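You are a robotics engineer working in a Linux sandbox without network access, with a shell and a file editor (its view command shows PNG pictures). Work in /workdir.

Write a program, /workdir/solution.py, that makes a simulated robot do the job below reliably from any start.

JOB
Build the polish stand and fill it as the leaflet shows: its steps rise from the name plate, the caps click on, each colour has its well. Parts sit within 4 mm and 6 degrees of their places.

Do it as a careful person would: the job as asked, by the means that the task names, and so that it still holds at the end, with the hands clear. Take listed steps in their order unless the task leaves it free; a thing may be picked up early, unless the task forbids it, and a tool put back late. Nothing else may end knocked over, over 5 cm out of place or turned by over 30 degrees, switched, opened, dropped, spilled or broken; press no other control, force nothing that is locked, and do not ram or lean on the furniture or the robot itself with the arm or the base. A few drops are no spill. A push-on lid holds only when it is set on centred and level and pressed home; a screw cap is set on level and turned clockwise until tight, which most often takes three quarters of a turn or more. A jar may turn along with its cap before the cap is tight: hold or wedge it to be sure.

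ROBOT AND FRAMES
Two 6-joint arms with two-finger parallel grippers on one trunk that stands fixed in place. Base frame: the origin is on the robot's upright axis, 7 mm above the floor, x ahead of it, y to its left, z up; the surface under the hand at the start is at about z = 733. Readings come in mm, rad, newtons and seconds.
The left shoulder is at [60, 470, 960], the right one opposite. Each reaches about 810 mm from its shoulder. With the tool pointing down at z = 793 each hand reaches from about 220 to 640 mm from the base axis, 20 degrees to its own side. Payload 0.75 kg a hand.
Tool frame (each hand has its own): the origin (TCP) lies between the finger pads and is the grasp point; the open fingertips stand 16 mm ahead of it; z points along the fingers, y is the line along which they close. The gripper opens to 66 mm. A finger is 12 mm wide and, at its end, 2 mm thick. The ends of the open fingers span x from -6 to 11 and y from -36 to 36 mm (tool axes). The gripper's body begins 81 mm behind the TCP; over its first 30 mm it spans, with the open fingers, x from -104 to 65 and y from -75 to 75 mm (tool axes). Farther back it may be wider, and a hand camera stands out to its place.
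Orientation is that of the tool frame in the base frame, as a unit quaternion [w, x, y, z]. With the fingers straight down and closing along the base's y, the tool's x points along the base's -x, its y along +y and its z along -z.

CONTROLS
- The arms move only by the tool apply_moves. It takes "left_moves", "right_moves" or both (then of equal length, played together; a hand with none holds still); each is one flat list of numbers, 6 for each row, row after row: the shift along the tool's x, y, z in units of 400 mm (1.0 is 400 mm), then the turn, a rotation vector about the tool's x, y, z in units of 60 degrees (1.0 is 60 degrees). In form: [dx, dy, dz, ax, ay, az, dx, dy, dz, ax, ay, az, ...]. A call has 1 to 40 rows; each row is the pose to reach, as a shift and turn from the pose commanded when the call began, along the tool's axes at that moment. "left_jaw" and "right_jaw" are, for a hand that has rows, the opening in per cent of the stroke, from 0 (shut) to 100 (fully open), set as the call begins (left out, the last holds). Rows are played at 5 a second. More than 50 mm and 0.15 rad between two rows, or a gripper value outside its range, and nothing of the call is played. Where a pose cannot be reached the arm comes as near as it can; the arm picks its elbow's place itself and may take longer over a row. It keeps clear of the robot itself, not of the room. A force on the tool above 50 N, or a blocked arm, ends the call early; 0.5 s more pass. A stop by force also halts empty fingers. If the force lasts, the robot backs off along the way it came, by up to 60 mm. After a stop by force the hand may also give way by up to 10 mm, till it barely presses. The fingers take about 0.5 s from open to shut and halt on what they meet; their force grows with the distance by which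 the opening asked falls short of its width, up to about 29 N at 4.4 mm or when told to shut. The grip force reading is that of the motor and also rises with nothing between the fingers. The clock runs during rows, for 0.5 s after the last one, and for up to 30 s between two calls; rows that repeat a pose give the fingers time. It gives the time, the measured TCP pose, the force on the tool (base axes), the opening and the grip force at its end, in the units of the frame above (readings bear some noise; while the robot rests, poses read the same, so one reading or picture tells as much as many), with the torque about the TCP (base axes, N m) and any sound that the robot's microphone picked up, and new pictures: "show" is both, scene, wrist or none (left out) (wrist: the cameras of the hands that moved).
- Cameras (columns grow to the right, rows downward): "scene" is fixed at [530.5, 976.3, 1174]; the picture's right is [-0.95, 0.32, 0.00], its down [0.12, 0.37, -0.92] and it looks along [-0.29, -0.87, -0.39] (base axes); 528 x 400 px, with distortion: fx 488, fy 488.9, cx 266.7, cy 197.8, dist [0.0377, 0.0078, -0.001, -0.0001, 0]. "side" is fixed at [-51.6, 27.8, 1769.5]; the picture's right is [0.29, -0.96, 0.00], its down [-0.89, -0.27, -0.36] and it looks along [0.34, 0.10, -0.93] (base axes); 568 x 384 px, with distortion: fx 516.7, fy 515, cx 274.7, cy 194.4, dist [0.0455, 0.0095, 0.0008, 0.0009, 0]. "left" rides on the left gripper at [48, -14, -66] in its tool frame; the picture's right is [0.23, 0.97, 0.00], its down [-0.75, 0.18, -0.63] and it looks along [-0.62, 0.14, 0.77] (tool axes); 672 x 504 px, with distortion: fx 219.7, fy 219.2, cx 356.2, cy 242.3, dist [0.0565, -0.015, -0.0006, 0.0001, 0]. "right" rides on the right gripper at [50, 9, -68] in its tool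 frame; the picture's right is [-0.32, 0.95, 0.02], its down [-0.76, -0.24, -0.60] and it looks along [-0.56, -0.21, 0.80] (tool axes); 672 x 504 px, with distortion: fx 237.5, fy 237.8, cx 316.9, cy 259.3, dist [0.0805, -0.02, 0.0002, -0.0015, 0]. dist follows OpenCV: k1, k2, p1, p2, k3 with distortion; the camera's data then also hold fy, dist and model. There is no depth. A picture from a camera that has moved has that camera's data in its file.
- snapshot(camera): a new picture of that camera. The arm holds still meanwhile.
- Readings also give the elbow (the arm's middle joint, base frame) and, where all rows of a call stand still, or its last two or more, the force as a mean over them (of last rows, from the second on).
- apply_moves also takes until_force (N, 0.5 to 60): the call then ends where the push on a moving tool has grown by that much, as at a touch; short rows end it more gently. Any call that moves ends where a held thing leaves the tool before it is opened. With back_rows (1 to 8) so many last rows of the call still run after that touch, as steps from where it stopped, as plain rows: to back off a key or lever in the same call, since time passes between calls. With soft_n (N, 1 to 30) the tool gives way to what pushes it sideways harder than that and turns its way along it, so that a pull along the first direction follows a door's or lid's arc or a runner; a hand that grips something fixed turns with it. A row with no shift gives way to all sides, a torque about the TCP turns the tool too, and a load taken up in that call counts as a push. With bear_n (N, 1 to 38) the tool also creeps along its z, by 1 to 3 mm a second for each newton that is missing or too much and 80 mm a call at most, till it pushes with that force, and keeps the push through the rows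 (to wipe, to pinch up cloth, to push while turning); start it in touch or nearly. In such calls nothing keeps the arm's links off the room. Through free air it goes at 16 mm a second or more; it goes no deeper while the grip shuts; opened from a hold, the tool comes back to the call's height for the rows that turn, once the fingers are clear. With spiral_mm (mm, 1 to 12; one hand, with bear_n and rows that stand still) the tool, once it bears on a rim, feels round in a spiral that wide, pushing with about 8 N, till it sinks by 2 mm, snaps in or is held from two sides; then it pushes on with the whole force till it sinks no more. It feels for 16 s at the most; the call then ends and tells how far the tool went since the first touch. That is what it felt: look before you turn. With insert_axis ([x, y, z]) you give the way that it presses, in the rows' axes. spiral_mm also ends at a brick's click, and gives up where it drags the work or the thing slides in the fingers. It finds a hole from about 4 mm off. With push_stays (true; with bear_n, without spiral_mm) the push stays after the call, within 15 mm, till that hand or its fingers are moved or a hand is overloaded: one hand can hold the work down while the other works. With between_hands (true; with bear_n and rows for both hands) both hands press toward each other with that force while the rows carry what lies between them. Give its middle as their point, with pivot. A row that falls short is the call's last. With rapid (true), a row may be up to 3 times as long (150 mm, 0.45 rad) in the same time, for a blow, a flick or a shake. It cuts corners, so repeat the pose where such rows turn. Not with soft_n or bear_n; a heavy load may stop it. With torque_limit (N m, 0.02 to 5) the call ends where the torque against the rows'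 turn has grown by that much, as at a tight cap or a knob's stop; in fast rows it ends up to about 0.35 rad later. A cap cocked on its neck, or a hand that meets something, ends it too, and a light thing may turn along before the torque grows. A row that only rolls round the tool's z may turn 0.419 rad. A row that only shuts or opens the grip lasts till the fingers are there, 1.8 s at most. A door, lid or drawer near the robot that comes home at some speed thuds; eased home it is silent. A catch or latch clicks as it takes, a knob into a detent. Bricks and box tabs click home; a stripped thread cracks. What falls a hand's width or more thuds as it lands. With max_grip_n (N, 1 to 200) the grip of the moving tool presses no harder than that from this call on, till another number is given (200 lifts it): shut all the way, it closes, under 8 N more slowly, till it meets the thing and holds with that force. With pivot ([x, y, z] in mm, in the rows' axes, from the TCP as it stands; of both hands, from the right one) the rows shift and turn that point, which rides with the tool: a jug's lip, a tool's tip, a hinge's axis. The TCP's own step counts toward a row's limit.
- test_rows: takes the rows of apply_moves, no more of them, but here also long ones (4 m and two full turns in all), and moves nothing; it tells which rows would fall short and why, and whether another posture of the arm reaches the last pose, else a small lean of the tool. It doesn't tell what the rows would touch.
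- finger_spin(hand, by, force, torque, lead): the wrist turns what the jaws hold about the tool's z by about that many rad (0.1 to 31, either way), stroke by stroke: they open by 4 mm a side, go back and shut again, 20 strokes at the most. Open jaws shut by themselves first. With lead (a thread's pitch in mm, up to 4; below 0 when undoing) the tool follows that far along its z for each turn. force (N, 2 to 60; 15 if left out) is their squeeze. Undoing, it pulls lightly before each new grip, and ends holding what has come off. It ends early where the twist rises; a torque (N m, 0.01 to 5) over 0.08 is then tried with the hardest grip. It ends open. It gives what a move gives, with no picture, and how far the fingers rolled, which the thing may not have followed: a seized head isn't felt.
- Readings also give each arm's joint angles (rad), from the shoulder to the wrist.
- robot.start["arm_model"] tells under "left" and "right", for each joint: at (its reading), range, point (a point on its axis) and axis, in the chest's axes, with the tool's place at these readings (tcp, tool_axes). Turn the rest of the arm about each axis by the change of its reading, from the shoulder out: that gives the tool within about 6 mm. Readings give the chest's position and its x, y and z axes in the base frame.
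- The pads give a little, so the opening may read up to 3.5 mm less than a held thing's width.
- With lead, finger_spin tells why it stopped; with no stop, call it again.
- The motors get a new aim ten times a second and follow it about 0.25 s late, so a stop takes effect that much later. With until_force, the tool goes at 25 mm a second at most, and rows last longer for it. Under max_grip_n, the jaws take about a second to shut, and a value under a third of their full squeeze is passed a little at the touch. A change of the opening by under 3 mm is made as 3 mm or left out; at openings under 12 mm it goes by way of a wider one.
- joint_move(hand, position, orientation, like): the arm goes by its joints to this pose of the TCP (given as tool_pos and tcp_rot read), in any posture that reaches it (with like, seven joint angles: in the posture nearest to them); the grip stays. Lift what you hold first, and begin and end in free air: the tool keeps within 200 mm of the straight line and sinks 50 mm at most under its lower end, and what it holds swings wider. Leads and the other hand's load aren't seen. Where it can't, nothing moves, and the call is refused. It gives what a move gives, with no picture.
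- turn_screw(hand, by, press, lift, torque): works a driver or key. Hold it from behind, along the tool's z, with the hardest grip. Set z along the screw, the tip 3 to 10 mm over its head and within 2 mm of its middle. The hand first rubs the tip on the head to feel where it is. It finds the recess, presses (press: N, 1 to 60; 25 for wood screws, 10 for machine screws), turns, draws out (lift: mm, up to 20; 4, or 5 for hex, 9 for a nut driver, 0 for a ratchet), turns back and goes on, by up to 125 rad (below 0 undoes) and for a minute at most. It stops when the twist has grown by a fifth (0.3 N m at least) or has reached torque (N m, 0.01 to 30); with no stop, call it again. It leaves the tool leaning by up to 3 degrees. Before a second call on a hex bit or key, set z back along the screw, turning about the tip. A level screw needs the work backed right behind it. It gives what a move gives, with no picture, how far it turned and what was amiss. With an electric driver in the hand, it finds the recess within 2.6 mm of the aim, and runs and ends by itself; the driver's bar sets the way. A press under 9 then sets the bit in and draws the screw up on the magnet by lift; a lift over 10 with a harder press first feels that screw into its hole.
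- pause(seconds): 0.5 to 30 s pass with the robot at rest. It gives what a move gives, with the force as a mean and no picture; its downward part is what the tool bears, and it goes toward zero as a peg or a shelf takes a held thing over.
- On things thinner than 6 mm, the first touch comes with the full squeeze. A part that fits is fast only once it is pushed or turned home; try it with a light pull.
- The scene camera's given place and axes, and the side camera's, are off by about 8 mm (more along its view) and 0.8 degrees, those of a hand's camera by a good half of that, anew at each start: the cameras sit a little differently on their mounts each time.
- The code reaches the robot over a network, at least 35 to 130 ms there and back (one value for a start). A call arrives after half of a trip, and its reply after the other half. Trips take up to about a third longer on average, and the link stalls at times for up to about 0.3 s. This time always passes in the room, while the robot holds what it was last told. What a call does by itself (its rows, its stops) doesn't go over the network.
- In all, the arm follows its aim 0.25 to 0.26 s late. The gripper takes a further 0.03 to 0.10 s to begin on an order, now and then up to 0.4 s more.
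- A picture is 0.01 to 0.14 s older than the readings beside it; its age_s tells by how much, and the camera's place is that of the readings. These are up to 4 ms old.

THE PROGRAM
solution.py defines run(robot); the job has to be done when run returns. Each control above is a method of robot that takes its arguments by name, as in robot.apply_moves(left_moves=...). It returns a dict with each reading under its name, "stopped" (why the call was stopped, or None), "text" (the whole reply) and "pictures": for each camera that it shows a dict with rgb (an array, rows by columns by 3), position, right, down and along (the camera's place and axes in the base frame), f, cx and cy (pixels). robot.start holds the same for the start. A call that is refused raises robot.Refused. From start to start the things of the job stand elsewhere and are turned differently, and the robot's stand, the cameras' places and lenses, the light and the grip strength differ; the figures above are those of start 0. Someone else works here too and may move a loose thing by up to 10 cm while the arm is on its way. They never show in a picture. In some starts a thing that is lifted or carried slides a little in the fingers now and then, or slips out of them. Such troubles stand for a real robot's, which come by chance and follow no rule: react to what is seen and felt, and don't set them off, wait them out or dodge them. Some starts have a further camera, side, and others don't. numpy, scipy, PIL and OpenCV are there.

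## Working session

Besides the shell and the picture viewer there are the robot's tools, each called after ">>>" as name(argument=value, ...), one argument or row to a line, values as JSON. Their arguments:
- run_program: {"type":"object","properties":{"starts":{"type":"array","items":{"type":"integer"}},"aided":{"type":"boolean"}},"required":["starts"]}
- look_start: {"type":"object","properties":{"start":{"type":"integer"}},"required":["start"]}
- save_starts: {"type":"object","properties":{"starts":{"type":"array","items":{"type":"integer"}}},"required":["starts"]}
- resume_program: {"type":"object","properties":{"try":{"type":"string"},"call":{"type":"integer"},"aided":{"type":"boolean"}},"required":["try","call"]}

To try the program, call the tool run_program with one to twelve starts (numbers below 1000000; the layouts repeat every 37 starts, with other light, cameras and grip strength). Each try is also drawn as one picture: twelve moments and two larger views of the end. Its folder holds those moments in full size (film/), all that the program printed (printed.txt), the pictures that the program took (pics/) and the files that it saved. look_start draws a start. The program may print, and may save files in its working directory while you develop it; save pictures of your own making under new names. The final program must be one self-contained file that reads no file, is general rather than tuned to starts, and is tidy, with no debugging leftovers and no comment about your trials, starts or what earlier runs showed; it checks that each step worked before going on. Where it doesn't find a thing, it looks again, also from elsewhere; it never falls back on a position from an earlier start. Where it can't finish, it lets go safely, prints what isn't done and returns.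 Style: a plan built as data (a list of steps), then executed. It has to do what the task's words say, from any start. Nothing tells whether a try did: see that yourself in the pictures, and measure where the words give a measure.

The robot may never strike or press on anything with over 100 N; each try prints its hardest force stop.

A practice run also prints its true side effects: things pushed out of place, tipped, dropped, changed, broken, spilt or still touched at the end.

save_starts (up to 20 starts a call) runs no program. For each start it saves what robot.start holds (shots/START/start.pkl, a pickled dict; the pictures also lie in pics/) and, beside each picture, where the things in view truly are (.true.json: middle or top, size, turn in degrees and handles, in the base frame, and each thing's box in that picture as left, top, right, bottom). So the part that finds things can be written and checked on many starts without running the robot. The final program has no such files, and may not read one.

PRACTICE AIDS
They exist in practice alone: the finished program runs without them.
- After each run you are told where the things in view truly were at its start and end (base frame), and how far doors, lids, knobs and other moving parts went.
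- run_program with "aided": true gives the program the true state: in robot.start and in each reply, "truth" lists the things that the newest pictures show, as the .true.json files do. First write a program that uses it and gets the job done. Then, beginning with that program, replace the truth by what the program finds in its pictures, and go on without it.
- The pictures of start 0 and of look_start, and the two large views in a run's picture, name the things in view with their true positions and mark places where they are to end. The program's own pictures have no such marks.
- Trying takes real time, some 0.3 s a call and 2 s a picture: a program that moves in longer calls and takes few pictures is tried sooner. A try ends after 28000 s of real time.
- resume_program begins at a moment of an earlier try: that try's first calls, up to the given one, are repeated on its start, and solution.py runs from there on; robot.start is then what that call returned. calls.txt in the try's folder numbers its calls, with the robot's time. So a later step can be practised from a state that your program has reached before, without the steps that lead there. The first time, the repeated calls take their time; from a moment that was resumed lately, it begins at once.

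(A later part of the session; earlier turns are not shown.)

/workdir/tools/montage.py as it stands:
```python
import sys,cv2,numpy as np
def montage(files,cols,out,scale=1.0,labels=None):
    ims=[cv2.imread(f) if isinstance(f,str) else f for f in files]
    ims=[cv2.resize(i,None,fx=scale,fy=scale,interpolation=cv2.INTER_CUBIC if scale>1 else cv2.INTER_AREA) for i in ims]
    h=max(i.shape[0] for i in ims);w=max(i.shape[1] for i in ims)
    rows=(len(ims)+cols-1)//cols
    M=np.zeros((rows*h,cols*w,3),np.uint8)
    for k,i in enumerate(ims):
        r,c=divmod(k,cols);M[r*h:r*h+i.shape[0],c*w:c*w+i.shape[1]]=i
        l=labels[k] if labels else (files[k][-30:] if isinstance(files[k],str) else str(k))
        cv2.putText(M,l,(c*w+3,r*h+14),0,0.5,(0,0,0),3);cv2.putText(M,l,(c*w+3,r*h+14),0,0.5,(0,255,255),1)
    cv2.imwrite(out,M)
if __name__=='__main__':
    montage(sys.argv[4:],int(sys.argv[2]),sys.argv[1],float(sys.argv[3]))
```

View /workdir/view/a.png

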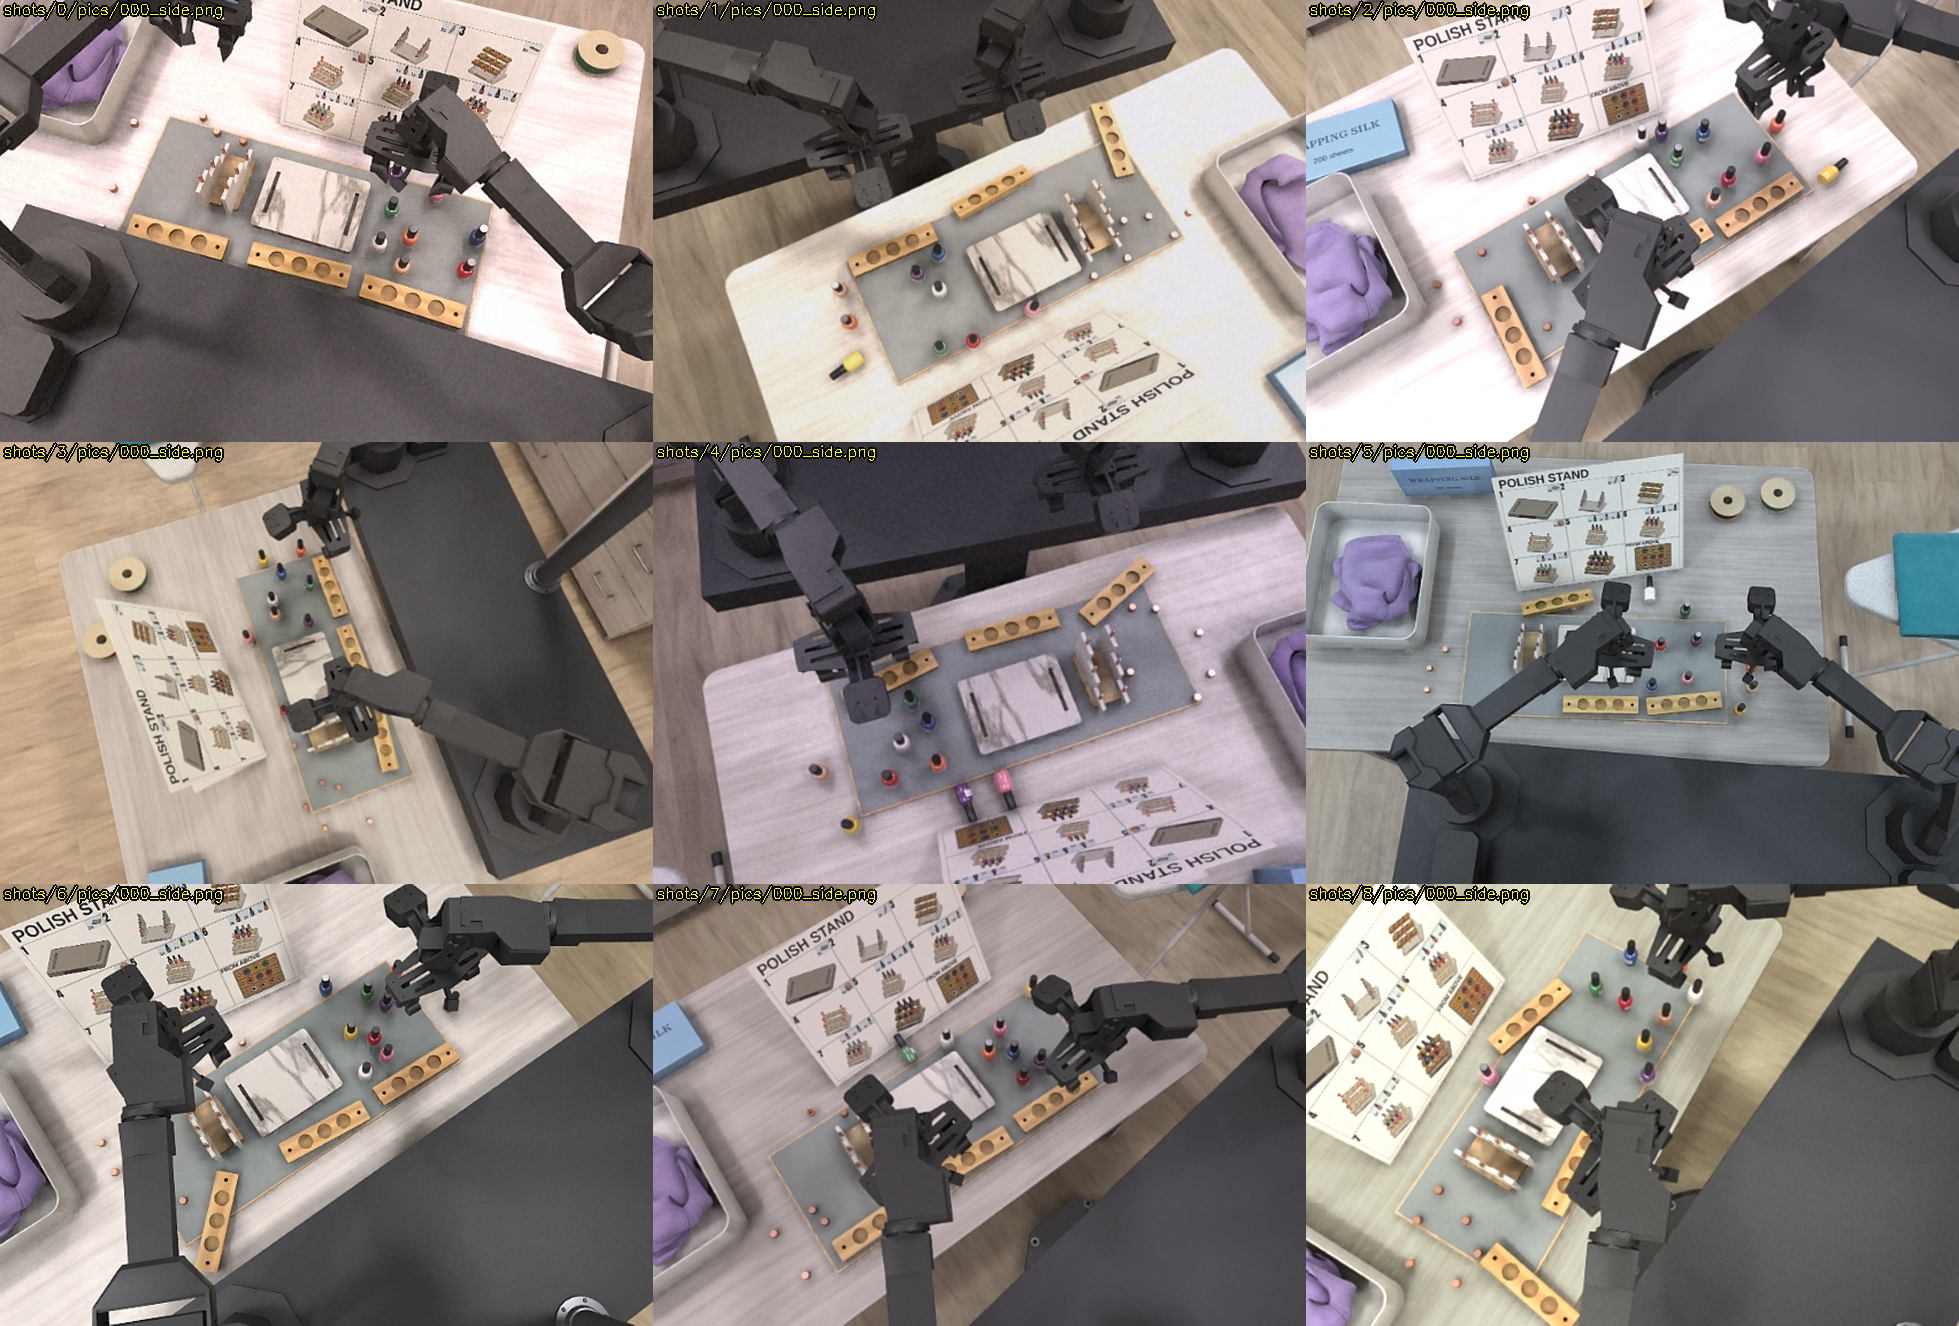

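```bash
cd /workdir; python3 - <<'E'
import json,pickle
for s in range(37):
    t=json.load(open(f'shots/{s}/pics/000_side.true.json'))['things']
    def f(n): return [x for x in t if x['name']==n]
    i=lambda a:[int(v) for v in a]
    print(s,'SIDE',i(f('stepped side')[0]['size']),[(*i(x['centre']),int(x['yaw']),x['tilt']) for x in f('stepped side')],'SH',i(f('bamboo shelf')[0]['size']),[(*i(x['centre']),int(x['yaw']),x['tilt']) for x in f('bamboo shelf')])
    b=f('gel polish bottle')
    print('    B',i(b[0]['size']),'x',min(x['centre'][0] for x in b),max(x['centre'][0] for x in b),'y',min(x['centre'][1] for x in b),max(x['centre'][1] for x in b),'lying',[(*i(x['centre']),int(x['yaw']),x['tilt']) for x in b if x['tilt']],'C',i(f('peg cap')[0]['size']),[(*i(x['centre']),x['tilt']) for x in f('peg cap')])
E
```

```text
0 SIDE [8, 132, 108] [(349, 341, 797, 90, 0), (350, 295, 797, 90, 0)] SH [182, 42, 13] [(217, 368, 750, -88, 0), (232, 142, 750, 93, 0), (229, -65, 750, 89, 0)]
    B [28, 28, 67] x 280.0 451.0 y -231.0 25.0 lying [(451, -231, 747, -178, 90)] C [15, 15, 12] [(417, 541, 740, 0), (470, 418, 740, 0)]
1 SIDE [8, 132, 108] [(482, 308, 806, 97, 0), (491, 244, 806, 94, 1)] SH [182, 42, 13] [(315, 409, 758, -6, 0), (343, 119, 758, 102, 19), (395, -114, 758, 95, 0)]
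    B [28, 28, 67] x 437.0 621.0 y -263.0 105.0 lying [(582, -263, 755, 16, 92)] C [15, 15, 12] [(495, 353, 758, 0), (522, 494, 748, 0)]
2 SIDE [8, 135, 110] [(506, 138, 805, 85, 0), (502, 91, 805, 85, 0)] SH [186, 43, 14] [(417, 265, 756, 172, 0), (371, -51, 756, 83, 0), (333, -253, 756, -94, 0)]
    B [28, 28, 69] x 298.0 582.0 y -424.0 -157.0 lying [(298, -424, 752, -3, 92)] C [16, 16, 13] [(393, 208, 755, 0), (589, -35, 755, 0)]
3 SIDE [8, 132, 108] [(418, 223, 810, 92, 0), (419, 177, 810, 92, 0)] SH [182, 42, 13] [(298, 240, 762, 84, 0), (295, 36, 762, 91, 0), (296, -177, 762, 92, 0)]
    B [28, 28, 67] x 339.0 547.0 y -305.0 112.0 lying [] C [15, 15, 12] [(529, 347, 752, 0), (393, 424, 752, 0)]
4 SIDE [8, 133, 108] [(459, 106, 805, 96, 0), (464, 60, 805, 96, 0)] SH [183, 42, 13] [(297, 171, 757, -60, 0), (332, -55, 757, 94, 0), (380, -301, 757, 106, 0)]
    B [28, 28, 67] x 435.0 632.0 y -448.0 -137.0 lying [(626, -137, 753, 92, 92), (632, -209, 754, -81, 90)] C [15, 15, 13] [(338, 187, 756, 0), (499, 293, 747, 0)]
5 SIDE [7, 128, 104] [(411, 416, 807, 93, 0), (413, 372, 807, 93, 0)] SH [176, 41, 13] [(544, 346, 759, -72, 20), (296, 216, 761, 94, 0), (317, 22, 761, 101, 0)]
    B [27, 27, 65] x 310.0 602.0 y -134.0 122.0 lying [(602, 122, 759, -85, 90)] C [15, 15, 12] [(257, 538, 761, 0), (353, 632, 752, 0)]
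6 SIDE [7, 128, 105] [(422, 342, 794, 89, 0), (421, 298, 794, 89, 0)] SH [177, 41, 13] [(271, 408, 748, 135, 0), (295, 154, 748, 84, 0), (288, -57, 748, 87, 0)]
    B [27, 27, 65] x 344.0 534.0 y -199.0 25.0 lying [] C [15, 15, 12] [(338, 441, 747, 0), (520, 512, 738, 0)]
7 SIDE [8, 137, 111] [(557, 314, 807, 84, 0), (552, 267, 807, 84, 0)] SH [188, 44, 14] [(425, 359, 757, 84, 0), (405, 154, 757, 80, 0), (378, -63, 757, 83, 0)]
    B [29, 29, 69] x 456.0 676.0 y -273.0 95.0 lying [(470, -273, 755, 174, 90), (676, 95, 762, -49, 77)] C [16, 16, 13] [(497, 437, 757, 0), (444, 522, 747, 0)]
8 SIDE [8, 134, 109] [(500, 161, 798, 96, 0), (505, 114, 798, 96, 0)] SH [185, 43, 14] [(317, 273, 749, 177, 6), (380, 59, 749, 99, 0), (630, -120, 749, 82, 0)]
    B [28, 28, 68] x 375.0 611.0 y -382.0 23.0 lying [] C [16, 16, 13] [(509, 363, 739, 0), (424, 341, 739, 0)]
9 SIDE [8, 133, 108] [(464, 231, 795, 92, 0), (466, 185, 795, 92, 0)] SH [183, 42, 13] [(342, 245, 747, 85, 0), (338, 26, 747, 95, 0), (318, -171, 747, -99, 0)]
    B [28, 28, 67] x 371.0 553.0 y -369.0 -72.0 lying [(483, -369, 744, 17, 92)] C [15, 15, 13] [(564, 175, 747, 0), (446, 314, 747, 0)]
10 SIDE [7, 129, 105] [(516, 189, 804, 85, 0), (511, 144, 804, 85, 0)] SH [178, 41, 13] [(389, 334, 758, 105, 0), (374, 32, 758, 92, 0), (369, -176, 758, 84, 0)]
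    B [27, 27, 66] x 424.0 645.0 y -341.0 96.0 lying [(633, -62, 754, 89, 92), (645, 96, 755, -93, 90), (617, -196, 754, 81, 92)] C [15, 15, 12] [(621, 380, 748, 0), (583, 309, 757, 0)]
11 SIDE [8, 130, 106] [(450, 276, 798, 89, 0), (449, 231, 798, 89, 0)] SH [180, 42, 13] [(333, 300, 751, 80, 0), (331, 89, 751, 88, 0), (319, -118, 751, 88, 0)]
    B [27, 27, 66] x 320.0 596.0 y -273.0 172.0 lying [(596, 52, 747, 81, 92)] C [15, 15, 12] [(351, 426, 741, 0), (306, 465, 741, 0)]
12 SIDE [8, 132, 107] [(519, 285, 813, 92, 0), (517, 215, 814, 85, 0)] SH [181, 42, 13] [(385, 348, 766, 76, 0), (377, 101, 766, 88, 0), (362, -127, 766, 91, 0)]
    B [28, 28, 67] x 402.0 656.0 y -319.0 48.0 lying [(652, 48, 763, 87, 92), (592, -319, 763, 177, 91), (656, -132, 763, -100, 90)] C [15, 15, 12] [(462, 388, 766, 0), (545, 377, 766, 0)]
13 SIDE [7, 128, 104] [(492, 229, 801, -94, 0), (489, 185, 801, 86, 0)] SH [176, 41, 13] [(385, 260, 755, 83, 0), (360, 65, 755, 77, 0), (357, -136, 755, 81, 0)]
    B [27, 27, 65] x 359.0 574.0 y -294.0 -12.0 lying [] C [15, 15, 12] [(462, 325, 755, 0), (428, 278, 755, 0)]
14 SIDE [8, 131, 107] [(524, 185, 802, 87, 0), (522, 140, 802, 87, 0)] SH [181, 42, 13] [(400, 264, 754, 77, 0), (383, 10, 754, 87, 0), (382, -186, 754, 91, 0)]
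    B [28, 28, 67] x 431.0 656.0 y -361.0 47.0 lying [(656, 47, 752, -87, 90), (641, -72, 751, -7, 92)] C [15, 15, 12] [(617, 242, 754, 0), (578, 286, 754, 0)]
15 SIDE [8, 134, 109] [(488, 226, 809, 87, 0), (485, 179, 809, 87, 0)] SH [185, 43, 14] [(363, 271, 761, 93, 0), (354, 42, 761, 86, 0), (296, -161, 759, 88, 20)]
    B [28, 28, 68] x 394.0 645.0 y -283.0 151.0 lying [(645, 151, 758, -94, 90), (618, -135, 758, -95, 90)] C [16, 16, 13] [(482, 433, 751, 0), (380, 433, 751, 0)]
16 SIDE [8, 134, 110] [(467, 209, 806, 94, 0), (487, 143, 806, 94, 0)] SH [185, 43, 14] [(302, 307, 758, -79, 0), (352, 20, 758, 95, 0), (363, -204, 758, 94, 0)]
    B [28, 28, 68] x 406.0 588.0 y -354.0 -122.0 lying [] C [16, 16, 13] [(483, 297, 757, 0), (557, 420, 747, 0)]
17 SIDE [8, 131, 107] [(468, 328, 800, 89, 0), (469, 262, 800, 86, 0)] SH [181, 42, 13] [(351, 359, 753, 77, 0), (336, 120, 753, 89, 0), (318, -95, 753, 85, 0)]
    B [28, 28, 67] x 381.0 604.0 y -235.0 135.0 lying [(604, -203, 750, -97, 90), (587, -44, 750, -110, 90)] C [15, 15, 12] [(611, 406, 743, 180), (447, 378, 752, 0)]
18 SIDE [8, 132, 108] [(504, 200, 797, 85, 0), (501, 154, 797, 85, 0)] SH [182, 42, 13] [(333, 244, 745, -94, 15), (364, 29, 749, 87, 0), (350, -173, 749, 77, 0)]
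    B [28, 28, 67] x 419.0 625.0 y -332.0 -115.0 lying [(625, -332, 746, -101, 90)] C [15, 15, 12] [(488, 246, 749, 0), (587, 307, 749, 0)]
19 SIDE [8, 132, 108] [(452, 330, 804, 95, 0), (456, 284, 804, 95, 0)] SH [182, 42, 13] [(298, 368, 757, 109, 0), (331, 130, 757, 94, 0), (363, -85, 757, -81, 0)]
    B [28, 28, 67] x 403.0 681.0 y -244.0 127.0 lying [(668, -146, 753, -84, 92), (681, -72, 753, 99, 92), (544, -244, 754, 6, 90), (610, 127, 753, -91, 92)] C [15, 15, 12] [(347, 405, 756, 0), (534, 454, 756, 0)]
20 SIDE [7, 128, 104] [(430, 269, 801, 91, 0), (423, 208, 800, 89, 0)] SH [176, 41, 13] [(323, 457, 751, -120, 4), (309, 108, 755, -80, 0), (322, -122, 755, 95, 0)]
    B [27, 27, 65] x 377.0 553.0 y -245.0 -10.0 lying [] C [15, 15, 12] [(435, 445, 745, 0), (336, 323, 754, 0)]
21 SIDE [8, 130, 106] [(457, 92, 800, 87, 0), (455, 47, 800, 87, 0)] SH [179, 41, 13] [(331, 114, 753, 85, 0), (317, -82, 753, 87, 0), (306, -290, 753, -96, 0)]
    B [27, 27, 66] x 356.0 611.0 y -383.0 -42.0 lying [(611, -379, 751, -95, 90), (591, -42, 751, 63, 90)] C [15, 15, 12] [(488, 119, 753, 0), (449, 284, 744, 0)]
22 SIDE [8, 134, 109] [(512, 188, 811, 83, 0), (506, 141, 811, 83, 0)] SH [185, 43, 14] [(384, 233, 762, -92, 0), (364, -7, 762, 75, 0), (336, -214, 762, 77, 0)]
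    B [28, 28, 68] x 412.0 641.0 y -398.0 -111.0 lying [(624, -211, 760, -96, 90), (425, -398, 760, 169, 90), (641, -111, 760, -100, 90)] C [16, 16, 13] [(517, 312, 762, 0), (524, 393, 752, 0)]
23 SIDE [8, 136, 111] [(460, 352, 806, 88, 0), (458, 305, 806, 88, 0)] SH [188, 43, 14] [(328, 511, 756, 85, 5), (316, 168, 757, 88, 0), (311, -37, 757, 84, 0)]
    B [29, 29, 69] x 374.0 595.0 y -265.0 178.0 lying [(387, -265, 753, 171, 92), (595, 178, 758, 97, 84), (422, -234, 754, -162, 90), (461, -251, 754, 176, 90)] C [16, 16, 13] [(564, 345, 756, 0), (407, 477, 756, 0)]
24 SIDE [8, 137, 112] [(461, 142, 815, 90, 0), (461, 95, 815, 90, 0)] SH [189, 44, 14] [(326, 178, 766, 84, 0), (332, -43, 766, 95, 0), (336, -275, 766, 93, 0)]
    B [29, 29, 69] x 396.0 600.0 y -416.0 111.0 lying [(600, 111, 776, 85, 63)] C [16, 16, 13] [(580, -22, 755, 0), (532, 341, 755, 0)]
25 SIDE [8, 133, 109] [(418, 312, 810, 92, 0), (420, 266, 810, 92, 0)] SH [183, 42, 14] [(269, 453, 762, -85, 6), (298, 133, 762, 99, 0), (312, -104, 762, 92, 0)]
    B [28, 28, 68] x 389.0 601.0 y -243.0 48.0 lying [(601, -29, 760, 90, 90)] C [15, 15, 13] [(456, 505, 752, 0), (540, 181, 752, 0)]
26 SIDE [8, 137, 111] [(494, 226, 805, 84, 0), (489, 179, 805, 84, 0)] SH [188, 44, 14] [(403, 418, 746, -176, 0), (350, 58, 755, 87, 0), (324, -155, 755, -104, 0)]
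    B [29, 29, 69] x 384.0 607.0 y -363.0 25.0 lying [(607, -141, 753, 85, 90), (537, -363, 753, 176, 90)] C [16, 16, 13] [(526, 294, 755, 0), (595, 404, 745, 0)]
27 SIDE [8, 133, 108] [(533, 159, 805, 84, 0), (528, 113, 805, 84, 0)] SH [183, 42, 13] [(406, 220, 757, 87, 0), (393, -6, 757, -101, 0), (365, -203, 757, -87, 0)]
    B [28, 28, 67] x 521.0 656.0 y -397.0 30.0 lying [(656, -123, 769, 83, 58), (647, -183, 770, 34, 55)] C [15, 15, 12] [(528, 270, 756, 0), (329, -80, 747, 0)]
28 SIDE [7, 129, 105] [(419, 316, 807, 92, 0), (421, 271, 807, 92, 0)] SH [178, 41, 13] [(299, 334, 761, 86, 0), (298, 119, 761, -86, 0), (309, -81, 761, 87, 0)]
    B [27, 27, 66] x 327.0 604.0 y -214.0 179.0 lying [(576, 179, 757, 91, 92), (604, -61, 758, 95, 90)] C [15, 15, 12] [(491, 440, 760, 0), (354, 385, 760, 0)]
29 SIDE [8, 136, 111] [(468, 258, 814, 88, 0), (466, 211, 814, 88, 0)] SH [187, 43, 14] [(311, 350, 765, -26, 0), (335, 75, 765, 86, 0), (312, -136, 765, 89, 0)]
    B [29, 29, 69] x 373.0 601.0 y -335.0 -26.0 lying [(515, -335, 761, 3, 92), (598, -82, 761, -87, 92), (601, -26, 761, 88, 92), (373, -317, 762, 176, 90)] C [16, 16, 13] [(498, 425, 754, 180), (542, 390, 764, 0)]
30 SIDE [8, 134, 109] [(485, 291, 805, 86, 0), (482, 244, 805, 86, 0)] SH [184, 43, 14] [(594, 300, 756, -95, 23), (325, 141, 757, 83, 0), (339, -95, 757, -98, 0)]
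    B [28, 28, 68] x 387.0 559.0 y -256.0 -21.0 lying [] C [16, 16, 13] [(604, 96, 747, 180), (307, 274, 747, 0)]
31 SIDE [8, 131, 107] [(514, 132, 812, 91, 0), (514, 87, 812, 91, 0)] SH [180, 42, 13] [(393, 187, 765, -9, 0), (379, -52, 765, -104, 0), (396, -251, 765, 98, 0)]
    B [28, 28, 66] x 440.0 660.0 y -415.0 -86.0 lying [(660, -86, 762, 68, 92), (656, -171, 762, -78, 92)] C [15, 15, 12] [(424, 134, 765, 0), (600, 331, 755, 0)]
32 SIDE [8, 133, 109] [(471, 245, 813, 87, 0), (468, 198, 813, 87, 0)] SH [184, 43, 14] [(385, 406, 762, 5, 11), (329, 79, 765, 85, 0), (320, -166, 765, 84, 0)]
    B [28, 28, 68] x 337.0 538.0 y -300.0 -62.0 lying [] C [15, 15, 13] [(571, 427, 755, 0), (564, 221, 764, 0)]
33 SIDE [8, 138, 112] [(458, 191, 816, 92, 0), (460, 143, 816, 92, 0)] SH [190, 44, 14] [(319, 215, 767, 92, 0), (291, 4, 765, -91, 17), (348, -217, 767, 93, 0)]
    B [29, 29, 70] x 394.0 618.0 y -308.0 -16.0 lying [(618, -199, 767, 98, 84)] C [16, 16, 13] [(432, 386, 756, 0), (359, 381, 756, 0)]
34 SIDE [8, 130, 106] [(455, 252, 802, 91, 0), (456, 206, 802, 91, 0)] SH [179, 42, 13] [(303, 304, 755, 89, 0), (331, 87, 755, 85, 0), (329, -144, 755, -92, 0)]
    B [27, 27, 66] x 371.0 602.0 y -289.0 43.0 lying [(602, -104, 751, -57, 92)] C [15, 15, 12] [(514, 427, 745, 0), (575, 323, 745, 0)]
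35 SIDE [8, 132, 108] [(391, 306, 798, 96, 0), (395, 260, 798, 96, 0)] SH [182, 42, 13] [(463, 505, 741, 177, 0), (278, 109, 751, 96, 0), (310, -105, 751, 101, 0)]
    B [28, 28, 67] x 359.0 529.0 y -236.0 124.0 lying [] C [15, 15, 12] [(282, 411, 750, 0), (379, 422, 750, 0)]
36 SIDE [8, 136, 111] [(406, 154, 798, 103, 0), (415, 85, 799, 95, 0)] SH [187, 43, 14] [(280, 156, 750, 96, 0), (300, -60, 750, 108, 0), (316, -300, 750, 104, 0)]
    B [29, 29, 69] x 374.0 552.0 y -374.0 -170.0 lying [] C [16, 16, 13] [(263, 320, 739, 0), (521, 47, 749, 0)]
```

```bash
cd /workdir; python3 tools/montage.py view/a.png 1 2.0 shots/0/pics/000_right.png
```

```text
(no output)
```

View /workdir/view/a.png

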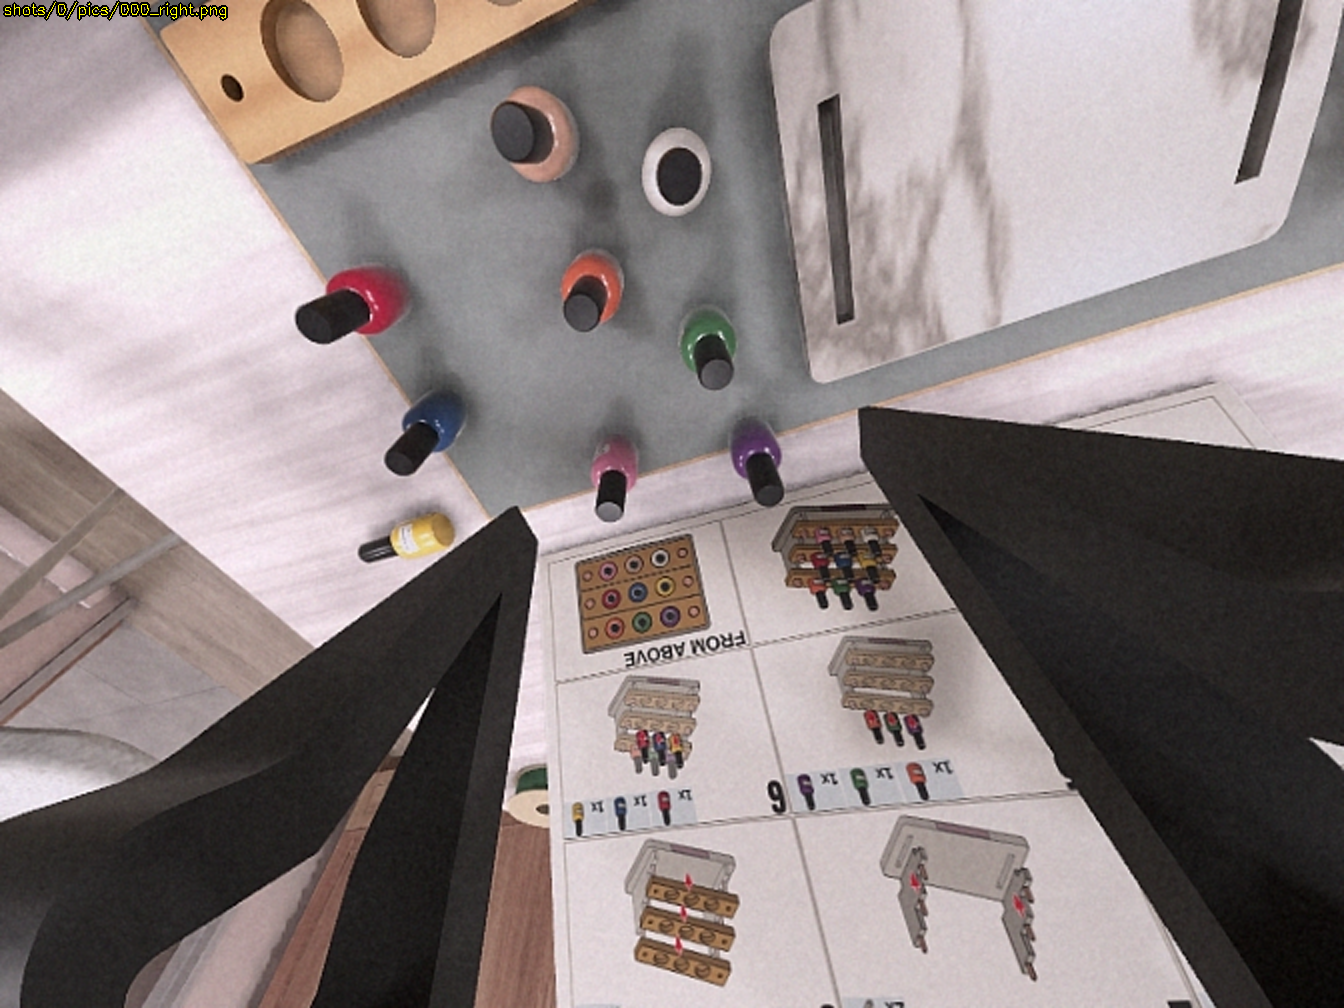

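```bash
cd /workdir; mkdir -p exp; cat > exp/lib0.py <<'E'
import numpy as np, pickle, time
from scipy.spatial.transform import Rotation as Rot
def q2R(q): return Rot.from_quat([q[1],q[2],q[3],q[0]]).as_matrix()
DOWN=np.array([[-1.,0,0],[0,1,0],[0,0,-1]])
def Rz(a): return Rot.from_euler('z',a,degrees=True).as_matrix()
def Ry(a): return Rot.from_euler('y',a,degrees=True).as_matrix()
def Rx(a): return Rot.from_euler('x',a,degrees=True).as_matrix()
def ori(yaw=0,tilt=0): return Rz(yaw)@Ry(-tilt)@DOWN
LOG=[]
def slim(r): return {k:({c:{a:b for a,b in p.items() if a!='rgb'} for c,p in v.items()} if k=='pictures' else v) for k,v in r.items()}
class Arm:
    def __init__(s,robot,n):
        s.r=robot;s.n=n;s.last=robot.start
        s.p=np.array(robot.start[n+'_tool_pos'],float);s.R=q2R(robot.start[n+'_tcp_rot'])
    def go(s,p=None,R=None,jaw=None,step=30,show=None,hold=0,verbose=False,**kw):
        p=s.p if p is None else np.array(p,float);R=s.R if R is None else R
        d=s.R.T@(p-s.p);rv=Rot.from_matrix(s.R.T@R).as_rotvec()
        n=int(max(1,np.ceil(np.linalg.norm(d)/step),np.ceil(np.linalg.norm(rv)/0.12)))
        rows=[]
        for i in list(range(1,n+1))+[n]*hold: rows+=list(d*i/n/400)+list(rv*i/n/np.radians(60))
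        a={s.n+'_moves':[float(x) for x in rows]}
        if jaw is not None:a[s.n+'_jaw']=jaw
        if show:a['show']=show
        t=time.time()
        r=s.r.apply_moves(**a,**kw);s.p=p;s.R=R;s.last=r
        e=np.array(r[s.n+'_tool_pos'])-p;er=np.degrees(Rot.from_matrix(q2R(r[s.n+'_tcp_rot'])@R.T).as_rotvec())
        print(len(LOG)+1,s.n,'cmd',p.round(1),'err',e.round(1),er.round(1),'F',r[s.n+'_force'],'op',r[s.n+'_opening'],r['stopped'],'t',r['time_s'],round(time.time()-t,1))
        if verbose: print(r['text'])
        LOG.append(dict(hand=s.n,p=p,R=R,r=slim(r)))
        return r
    def snap(s,cam=None):
        t=time.time();r=s.r.snapshot(camera=cam or s.n);LOG.append(dict(hand=s.n,p=s.p,R=s.R,r=slim(r)));print(len(LOG),'snap',round(time.time()-t,1));return r
def save(): pickle.dump(LOG,open('log.pkl','wb'))
E
cat exp/lib0.py > solution.py; cat >> solution.py <<'E'
def run(robot):
    L=Arm(robot,'left');R=Arm(robot,'right')
    print([a for a in dir(robot) if not a.startswith('_')])
    R.go([350,-250,1000],ori(),verbose=True)
    r=R.snap();print(r['text'],list(r.keys()))
    L.go([400,150,960],ori(0,20),show='wrist',verbose=True)
    L.go([440,200,930],ori(0,10),show='wrist')
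    L.go([450,100,930],ori(0,10),show='wrist')
    L.go([460,180,970],ori(0,45),show='wrist')
    L.go([460,60,970],ori(0,45),show='wrist')
    L.go([460,40,880],ori(0,30),show='wrist')
    L.go([460,180,880],ori(0,30),show='wrist')
    L.go([300,150,900],ori(0,0),show='wrist')
    L.go([240,150,800],ori(0,20),show='wrist')
    L.go([300,150,900],ori(0,0))
    L.go([350,200,830],ori(90,20),show='wrist')
    L.go([350,230,900],ori(90,0),show='wrist')
    L.go([350,430,920],ori(0,0))
    L.go([350,440,830],ori(-90,20),show='wrist')
    L.go([350,440,900],ori(0,0),show='wrist')
    L.go([340,320,900],ori(0,0),show='wrist')
    L.go([250,320,870],ori(0,0),show='wrist')
    L.go([440,440,900],ori(0,0))
    L.go([465,430,780],ori(0,0),show='wrist')
    L.go([465,430,800],ori(0,0),jaw=50,hold=3,show='wrist')
    L.go([465,430,820],ori(0,0),jaw=20,hold=3,show='wrist')
    L.go([465,430,840],ori(0,0),jaw=0,hold=3,show='both')
    save()
E
```

```text
(no output)
```

>>> run_program(
  starts=[0],
  aided=true,
)

```text
start 0: the program ran to its end; ended at 43 s after 24 calls; force stops 0; side effects: none; picture: runs/004_start0/film.png
truly, at the start (base frame, mm): stepped side middle [349.0, 341.0, 797.0], turned 90.0 degrees; stepped side middle [350.0, 295.0, 797.0], turned 90.0 degrees; bamboo shelf middle [217.0, 368.0, 750.0], turned -88.0 degrees; gel polish bottle middle [309.0, 18.0, 776.0], turned 141.0 degrees; gel polish bottle middle [280.0, -31.0, 776.0], turned 91.0 degrees; gel polish bottle middle [433.0, -57.0, 776.0], turned -52.0 degrees; bamboo shelf middle [232.0, 142.0, 750.0], turned 93.0 degrees; gel polish bottle middle [451.0, -231.0, 747.0], turned -178.0 degrees; gel polish bottle middle [373.0, -146.0, 776.0], turned 99.0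 degrees; gel polish bottle middle [307.0, -138.0, 776.0], turned 28.0 degrees; bamboo shelf middle [229.0, -65.0, 750.0], turned 89.0 degrees; gel polish bottle middle [449.0, 25.0, 776.0], turned 80.0 degrees; gel polish bottle middle [379.0, 14.0, 776.0], turned -2.0 degrees; gel polish bottle middle [337.0, -31.0, 776.0], turned 145.0 degrees; peg cap middle [417.0, 541.0, 740.0], turned -80.0 degrees; peg cap middle [470.0, 418.0, 740.0], turned -35.0 degrees
truly, at the end (base frame, mm): stepped side middle [349.0, 341.0, 797.0], turned 90.0 degrees; stepped side middle [350.0, 295.0, 797.0], turned 90.0 degrees; bamboo shelf middle [217.0, 368.0, 750.0], turned -88.0 degrees; gel polish bottle middle [309.0, 18.0, 776.0], turned 141.0 degrees; gel polish bottle middle [280.0, -31.0, 776.0], turned 91.0 degrees; gel polish bottle middle [433.0, -57.0, 776.0], turned -52.0 degrees; bamboo shelf middle [232.0, 142.0, 750.0], turned 93.0 degrees; gel polish bottle middle [451.0, -231.0, 747.0], turned -178.0 degrees; gel polish bottle middle [373.0, -146.0, 776.0], turned 99.0 degrees; gel polish bottle middle [307.0, -138.0, 776.0], turned 28.0 degrees; bamboo shelf middle [229.0, -65.0, 750.0], turned 89.0 degrees; gel polish bottle middle [449.0, 25.0, 776.0], turned 80.0 degrees; gel polish bottle middle [379.0, 14.0, 776.0], turned -2.0 degrees; gel polish bottle middle [337.0, -31.0, 776.0], turned 145.0 degrees; peg cap middle [417.0, 541.0, 740.0], turned -80.0 degrees; peg cap middle [470.0, 418.0, 740.0], turned -35.0 degrees
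, 1.367, 0.646]
right_elbow: [116.1, -427.9, 1258.0]
left joints allow a turn about the tool's z of: [4.014, -1.92]
chest position: [0.2, 0.0, 960.2]
chest axes: [[1.0, 0.0, 0.0], [0.0, 1.0, 0.0], [0.0, 0.0, 1.0]]
4 left cmd [440. 200. 930.] err [0.1 2.2 1.6] [ 0.4 -0.6  0.2] F [-9.6, 7.1, -1.5] op 65.9 None t 5.8 1.3
5 left cmd [450. 100. 930.] err [-2.1  1.6 -0.1] [ 0.5 -0.2 -0.1] F [-10.9, 12.6, -2.4] op 65.9 None t 7.2 1.5
6 left cmd [460. 180. 970.] err [ 1.6  0.4 -6. ] [0.8 0.7 0.5] F [9.6, -10.5, -3.1] op 65.9 None t 9.0 1.8
7 left cmd [460.  60. 970.] err [-0.3  3.4 -1.1] [ 0.5 -0.3 -0.4] F [-6.6, 12.1, -1.9] op 65.9 None t 10.3 1.5
8 left cmd [460.  40. 880.] err [0.  1.5 0. ] [ 0.5 -0.5  0. ] F [-9.9, 14.7, 0.5] op 65.9 None t 11.7 1.5
9 left cmd [460. 180. 880.] err [ 2.5  1.9 -8. ] [1.  0.6 0.4] F [9.2, -10.8, -3.8] op 65.9 None t 13.3 1.7
10 left cmd [300. 150. 900.] err [ 2.1  2.  -9.3] [1.7 0.1 0.1] F [1.6, -2.2, -6.9] op 65.9 None t 15.1 2.0
11 left cmd [240. 150. 800.] err [ 5.6 -1.9  2.8] [ 0.  -0.5  0.5] F [0.5, -2.3, 4.4] op 65.9 None t 16.5 1.7
12 left cmd [300. 150. 900.] err [-0.8  3.1 -4.6] [ 1.3 -0.3 -0.1] F [-2.8, 2.9, -4.8] op 65.9 None t 18.0 1.1
13 left cmd [350. 200. 830.] err [-1.   1.6  0.4] [ 0.4 -0.3 -0.4] F [-7.6, 8.7, 1.3] op 65.9 None t 21.3 3.2
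14 left cmd [350. 230. 900.] err [ 2.2  1.9 -4. ] [1.1 0.1 0. ] F [9.0, -7.6, -0.6] op 65.9 None t 22.5 1.5
15 left cmd [350. 430. 920.] err [ 2.6 -1.7 -1.9] [-0.1  0.1  0.2] F [10.3, -1.9, -2.8] op 65.9 None t 25.9 2.3
16 left cmd [350. 440. 830.] err [-0.6 -2.3  1.1] [-0.1 -0.5 -0.2] F [-8.6, -0.9, 0.6] op 65.9 None t 29.2 3.0
17 left cmd [350. 440. 900.] err [-3.  0. -3.] [0.  0.5 0.1] F [-1.9, 0.2, -5.3] op 65.9 None t 32.6 2.9
18 left cmd [340. 320. 900.] err [-3.   1.6  1.4] [ 0.  -0.3  0. ] F [-7.4, 4.1, -0.8] op 65.9 None t 34.2 1.9
19 left cmd [250. 320. 870.] err [2.  0.7 0.4] [0.2 0.  0.2] F [8.4, -4.9, -2.2] op 65.9 None t 35.6 1.6
20 left cmd [440. 440. 900.] err [-3.  -0.2  1.1] [-0.2 -0.1  0.1] F [-10.5, 1.0, -1.4] op 65.9 None t 37.8 1.7
21 left cmd [465. 430. 780.] err [-2.6  0.9  3.9] [-0.2  0.3  0. ] F [-9.0, 2.1, 3.9] op 65.9 None t 39.3 1.8
22 left cmd [465. 430. 800.] err [-5.7  0.9 -7.3] [0.1 1.4 0.1] F [-0.7, -0.8, -8.0] op 33.0 None t 40.7 1.5
23 left cmd [465. 430. 820.] err [-5.7  0.8 -7.2] [0.1 1.1 0.1] F [-0.2, 0.5, -8.3] op 13.1 None t 42.1 1.5
24 left cmd [465. 430. 840.] err [-4.9  1.  -7.7] [0.1 1.4 0.2] F [0.2, 0.8, -7.7] op 0.0 None t 43.5 1.7
```

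```bash
cd /workdir; ls runs/004_start0 runs/004_start0/pics; head -80 runs/004_start0/printed.txt; head -5 runs/004_start0/calls.txt | cut -c1-300; python3 - <<'E'
import sys;sys.path.insert(0,'tools')
from montage import *
import glob
f=sorted(glob.glob('runs/004_start0/pics/*_left.png'))
print(f)
f=[x for x in f if '000_' not in x]
ims=[cv2.imread(x)[::-1,::-1] for x in f]
montage(ims[3:7],2,'view/a.png',1.45,[x[-12:] for x in f[3:7]])
montage(ims[7:13],3,'view/b.png',1,[x[-12:] for x in f[7:13]])
montage(ims[13:19],3,'view/c.png',1,[x[-12:] for x in f[13:19]])
E
```

```text
runs/004_start0:
calls.txt
film
film.png
log.pkl
pics
printed.txt
solution.py

runs/004_start0/pics:
000_left.json
000_left.png
000_right.json
000_right.png
000_scene.json
000_scene.png
000_side.json
000_side.png
002_right.json
002_right.png
003_left.json
003_left.png
004_left.json
004_left.png
006_left.json
006_left.png
007_left.json
007_left.png
008_left.json
008_left.png
009_left.json
009_left.png
011_left.json
011_left.png
012_left.json
012_left.png
013_left.json
013_left.png
016_left.json
016_left.png
017_left.json
017_left.png
020_left.json
020_left.png
021_left.json
021_left.png
023_left.json
023_left.png
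024_left.json
024_left.png
027_left.json
027_left.png
028_left.json
028_left.png
029_left.json
029_left.png
030_left.json
030_left.png
030_scene.json
030_scene.png
['Refused', 'start']
1 right cmd [ 350. -250. 1000.] err [-0.1  0.1 -3.1] [ 0.5  0.3 -0.3] F [9.9, 7.0, 3.1] op 65.9 None t 2.4 1.7
time_s: 2.4
left_tool_pos: [428.4, 345.2, 1046.6]
left_tcp_rot: [-0.007, 0.0, 1.0, 0.002]
left_force: [-3.1, 1.1, -3.3]
left_torque: [-0.09, -0.27, -0.03]
left_opening: 65.9
left_gripper_force: 0.1
left_joint angles: [0.326, 0.11, 0.0, 1.478, 0.0, 1.569, 0.326]
left_elbow: [147.0, 440.0, 1251.9]
right_tool_pos: [349.9, -249.9, 996.9]
right_tcp_rot: [-0.003, 0.003, 1.0, 0.004]
right_force: [9.9, 7.0, 3.1]
right_torque: [-0.24, 0.16, 0.04]
right_opening: 65.9
right_gripper_force: 0.1
right_joint angles: [0.644, 0.037, 0.0, 1.738, 0.01, 1.367, 0.648]
right_elbow: [116.1, -427.9, 1258.0]
right joints allow a turn about the tool's z of: [2.269, -3.665]
chest position: [0.2, 0.0, 960.2]
chest axes: [[1.0, 0.0, 0.0], [0.0, 1.0, 0.0], [0.0, 0.0, 1.0]]
2 snap 0.8
taken ['stopped', 'text', 'taken', 'truth', 'pictures']
3 left cmd [400. 150. 960.] err [-2.7  2.6  0.5] [0.8 0.3 0.3] F [-8.1, 8.5, -2.4] op 65.9 None t 4.6 2.1
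time_s: 4.6
left_tool_pos: [397.3, 152.6, 960.5]
left_tcp_rot: [0.171, -0.001, 0.985, 0.007]
left_force: [-8.1, 8.5, -2.4]
left_torque: [0.16, 0.19, 0.1]
left_opening: 65.9
left_gripper_force: 0.1
left_joint angles: [0.871, 0.25, 0.0, 1.616, -0.307, 1.08, 0.991]
left_elbow: [145.0, 368.9, 1236.1]
right_tool_pos: [349.4, -250.2, 996.5]
right_tcp_rot: [-0.003, 0.002, 1.0, 0.004]
right_force: [9.9, 8.3, 3.0]
right_torque: [-0.24, 0.18, -0.02]
right_opening: 65.9
right_gripper_force: 0.1
right_joint angles: [0.644, 0.035, 0.0, 1.742, 0.01, 1.367, 0.646]
right_elbow: [116.1, -427.9, 1258.0]
left joints allow a turn about the tool's z of: [4.014, -1.92]
chest position: [0.2, 0.0, 960.2]
chest axes: [[1.0, 0.0, 0.0], [0.0, 1.0, 0.0], [0.0, 0.0, 1.0]]
4 left cmd [440. 200. 930.] err [0.1 2.2 1.6] [ 0.4 -0.6  0.2] F [-9.6, 7.1, -1.5] op 65.9 None t 5.8 1.3
5 left cmd [450. 100. 930.] err [-2.1  1.6 -0.1] [ 0.5 -0.2 -0.1] F [-10.9, 12.6, -2.4] op 65.9 None t 7.2 1.5
6 left cmd [460. 180. 970.] err [ 1.6  0.4 -6. ] [0.8 0.7 0.5] F [9.6, -10.5, -3.1] op 65.9 None t 9.0 1.8
7 left cmd [460.  60. 970.] err [-0.3  3.4 -1.1] [ 0.5 -0.3 -0.4] F [-6.6, 12.1, -1.9] op 65.9 None t 10.3 1.5
8 left cmd [460.  40. 880.] err [0.  1.5 0. ] [ 0.5 -0.5  0. ] F [-9.9, 14.7, 0.5] op 65.9 None t 11.7 1.5
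9 left cmd [460. 180. 880.] err [ 2.5  1.9 -8. ] [1.  0.6 0.4] F [9.2, -10.8, -3.8] op 65.9 None t 13.3 1.7
10 left cmd [300. 150. 900.] err [ 2.1  2.  -9.3] [1.7 0.1 0.1] F [1.6, -2.2, -6.9] op 65.9 None t 15.1 2.0
11 left cmd [240. 150. 800.] err [ 5.6 -1.9  2.8] [ 0.  -0.5  0.5] F [0.5, -2.3, 4.4] op 65.9 None t 16.5 1.7
12 left cmd [300. 150. 900.] err [-0.8  3.1 -4.6] [ 1.3 -0.3 -0.1] F [-2.8, 2.9, -4.8] op 65.9 None t 18.0 1.1
13 left cmd [350. 200. 830.] err [-1.   1.6  0.4] [ 0.4 -0.3 -0.4] F [-7.6, 8.7, 1.3] op 65.9 None t 21.3 3.2
14 left cmd [350. 230. 900.] err [ 2.2  1.9 -4. ] [1.1 0.1 0. ] F [9.0, -7.6, -0.6] op 65.9 None t 22.5 1.5
15 left cmd [350. 430. 920.] err [ 2.6 -1.7 -1.9] [-0.1  0.1  0.2] F [10.3, -1.9, -2.8] op 65.9 None t 25.9 2.3
16 left cmd [350. 440. 830.] err [-0.6 -2.3  1.1] [-0.1 -0.5 -0.2] F [-8.6, -0.9, 0.6] op 65.9 None t 29.2 3.0
17 left cmd [350. 440. 900.] err [-3.  0. -3.] [0.  0.5 0.1] F [-1.9, 0.2, -5.3] op 65.9 None t 32.6 2.9
18 left cmd [340. 320. 900.] err [-3.   1.6  1.4] [ 0.  -0.3  0. ] F [-7.4, 4.1, -0.8] op 65.9 None t 34.2 1.9
19 left cmd [250. 320. 870.] err [2.  0.7 0.4] [0.2 0.  0.2] F [8.4, -4.9, -2.2] op 65.9 None t 35.6 1.6
20 left cmd [440. 440. 900.] err [-3.  -0.2  1.1] [-0.2 -0.1  0.1] F [-10.5, 1.0, -1.4] op 65.9 None t 37.8 1.7
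21 left cmd [465. 430. 780.] err [-2.6  0.9  3.9] [-0.2  0.3  0. ] F [-9.0, 2.1, 3.9] op 65.9 None t 39.3 1.8
22 left cmd [465. 430. 800.] err [-5.7  0.9 -7.3] [0.1 1.4 0.1] F [-0.7, -0.8, -8.0] op 33.0 None t 40.7 1.5
23 left cmd [465. 430. 820.] err [-5.7  0.8 -7.2] [0.1 1.1 0.1] F [-0.2, 0.5, -8.3] op 13.1 None t 42.1 1.5
24 left cmd [465. 430. 840.] err [-4.9  1.  -7.7] [0.1 1.4 0.2] F [0.2, 0.8, -7.7] op 0.0 None t 43.5 1.7
1 2.4 s apply_moves
2 2.4 s snapshot
3 4.6 s apply_moves
4 5.8 s apply_moves
5 7.2 s apply_moves
['runs/004_start0/pics/000_left.png', 'runs/004_start0/pics/003_left.png', 'runs/004_start0/pics/004_left.png', 'runs/004_start0/pics/006_left.png', 'runs/004_start0/pics/007_left.png', 'runs/004_start0/pics/008_left.png', 'runs/004_start0/pics/009_left.png', 'runs/004_start0/pics/011_left.png', 'runs/004_start0/pics/012_left.png', 'runs/004_start0/pics/013_left.png', 'runs/004_start0/pics/016_left.png', 'runs/004_start0/pics/017_left.png', 'runs/004_start0/pics/020_left.png', 'runs/004_start0/pics/021_left.png', 'runs/004_start0/pics/023_left.png', 'runs/004_start0/pics/024_left.png', 'runs/004_start0/pics/027_left.png', 'runs/004_start0/pics/028_left.png', 'runs/004_start0/pics/029_left.png', 'runs/004_start0/pics/030_left.png']
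```

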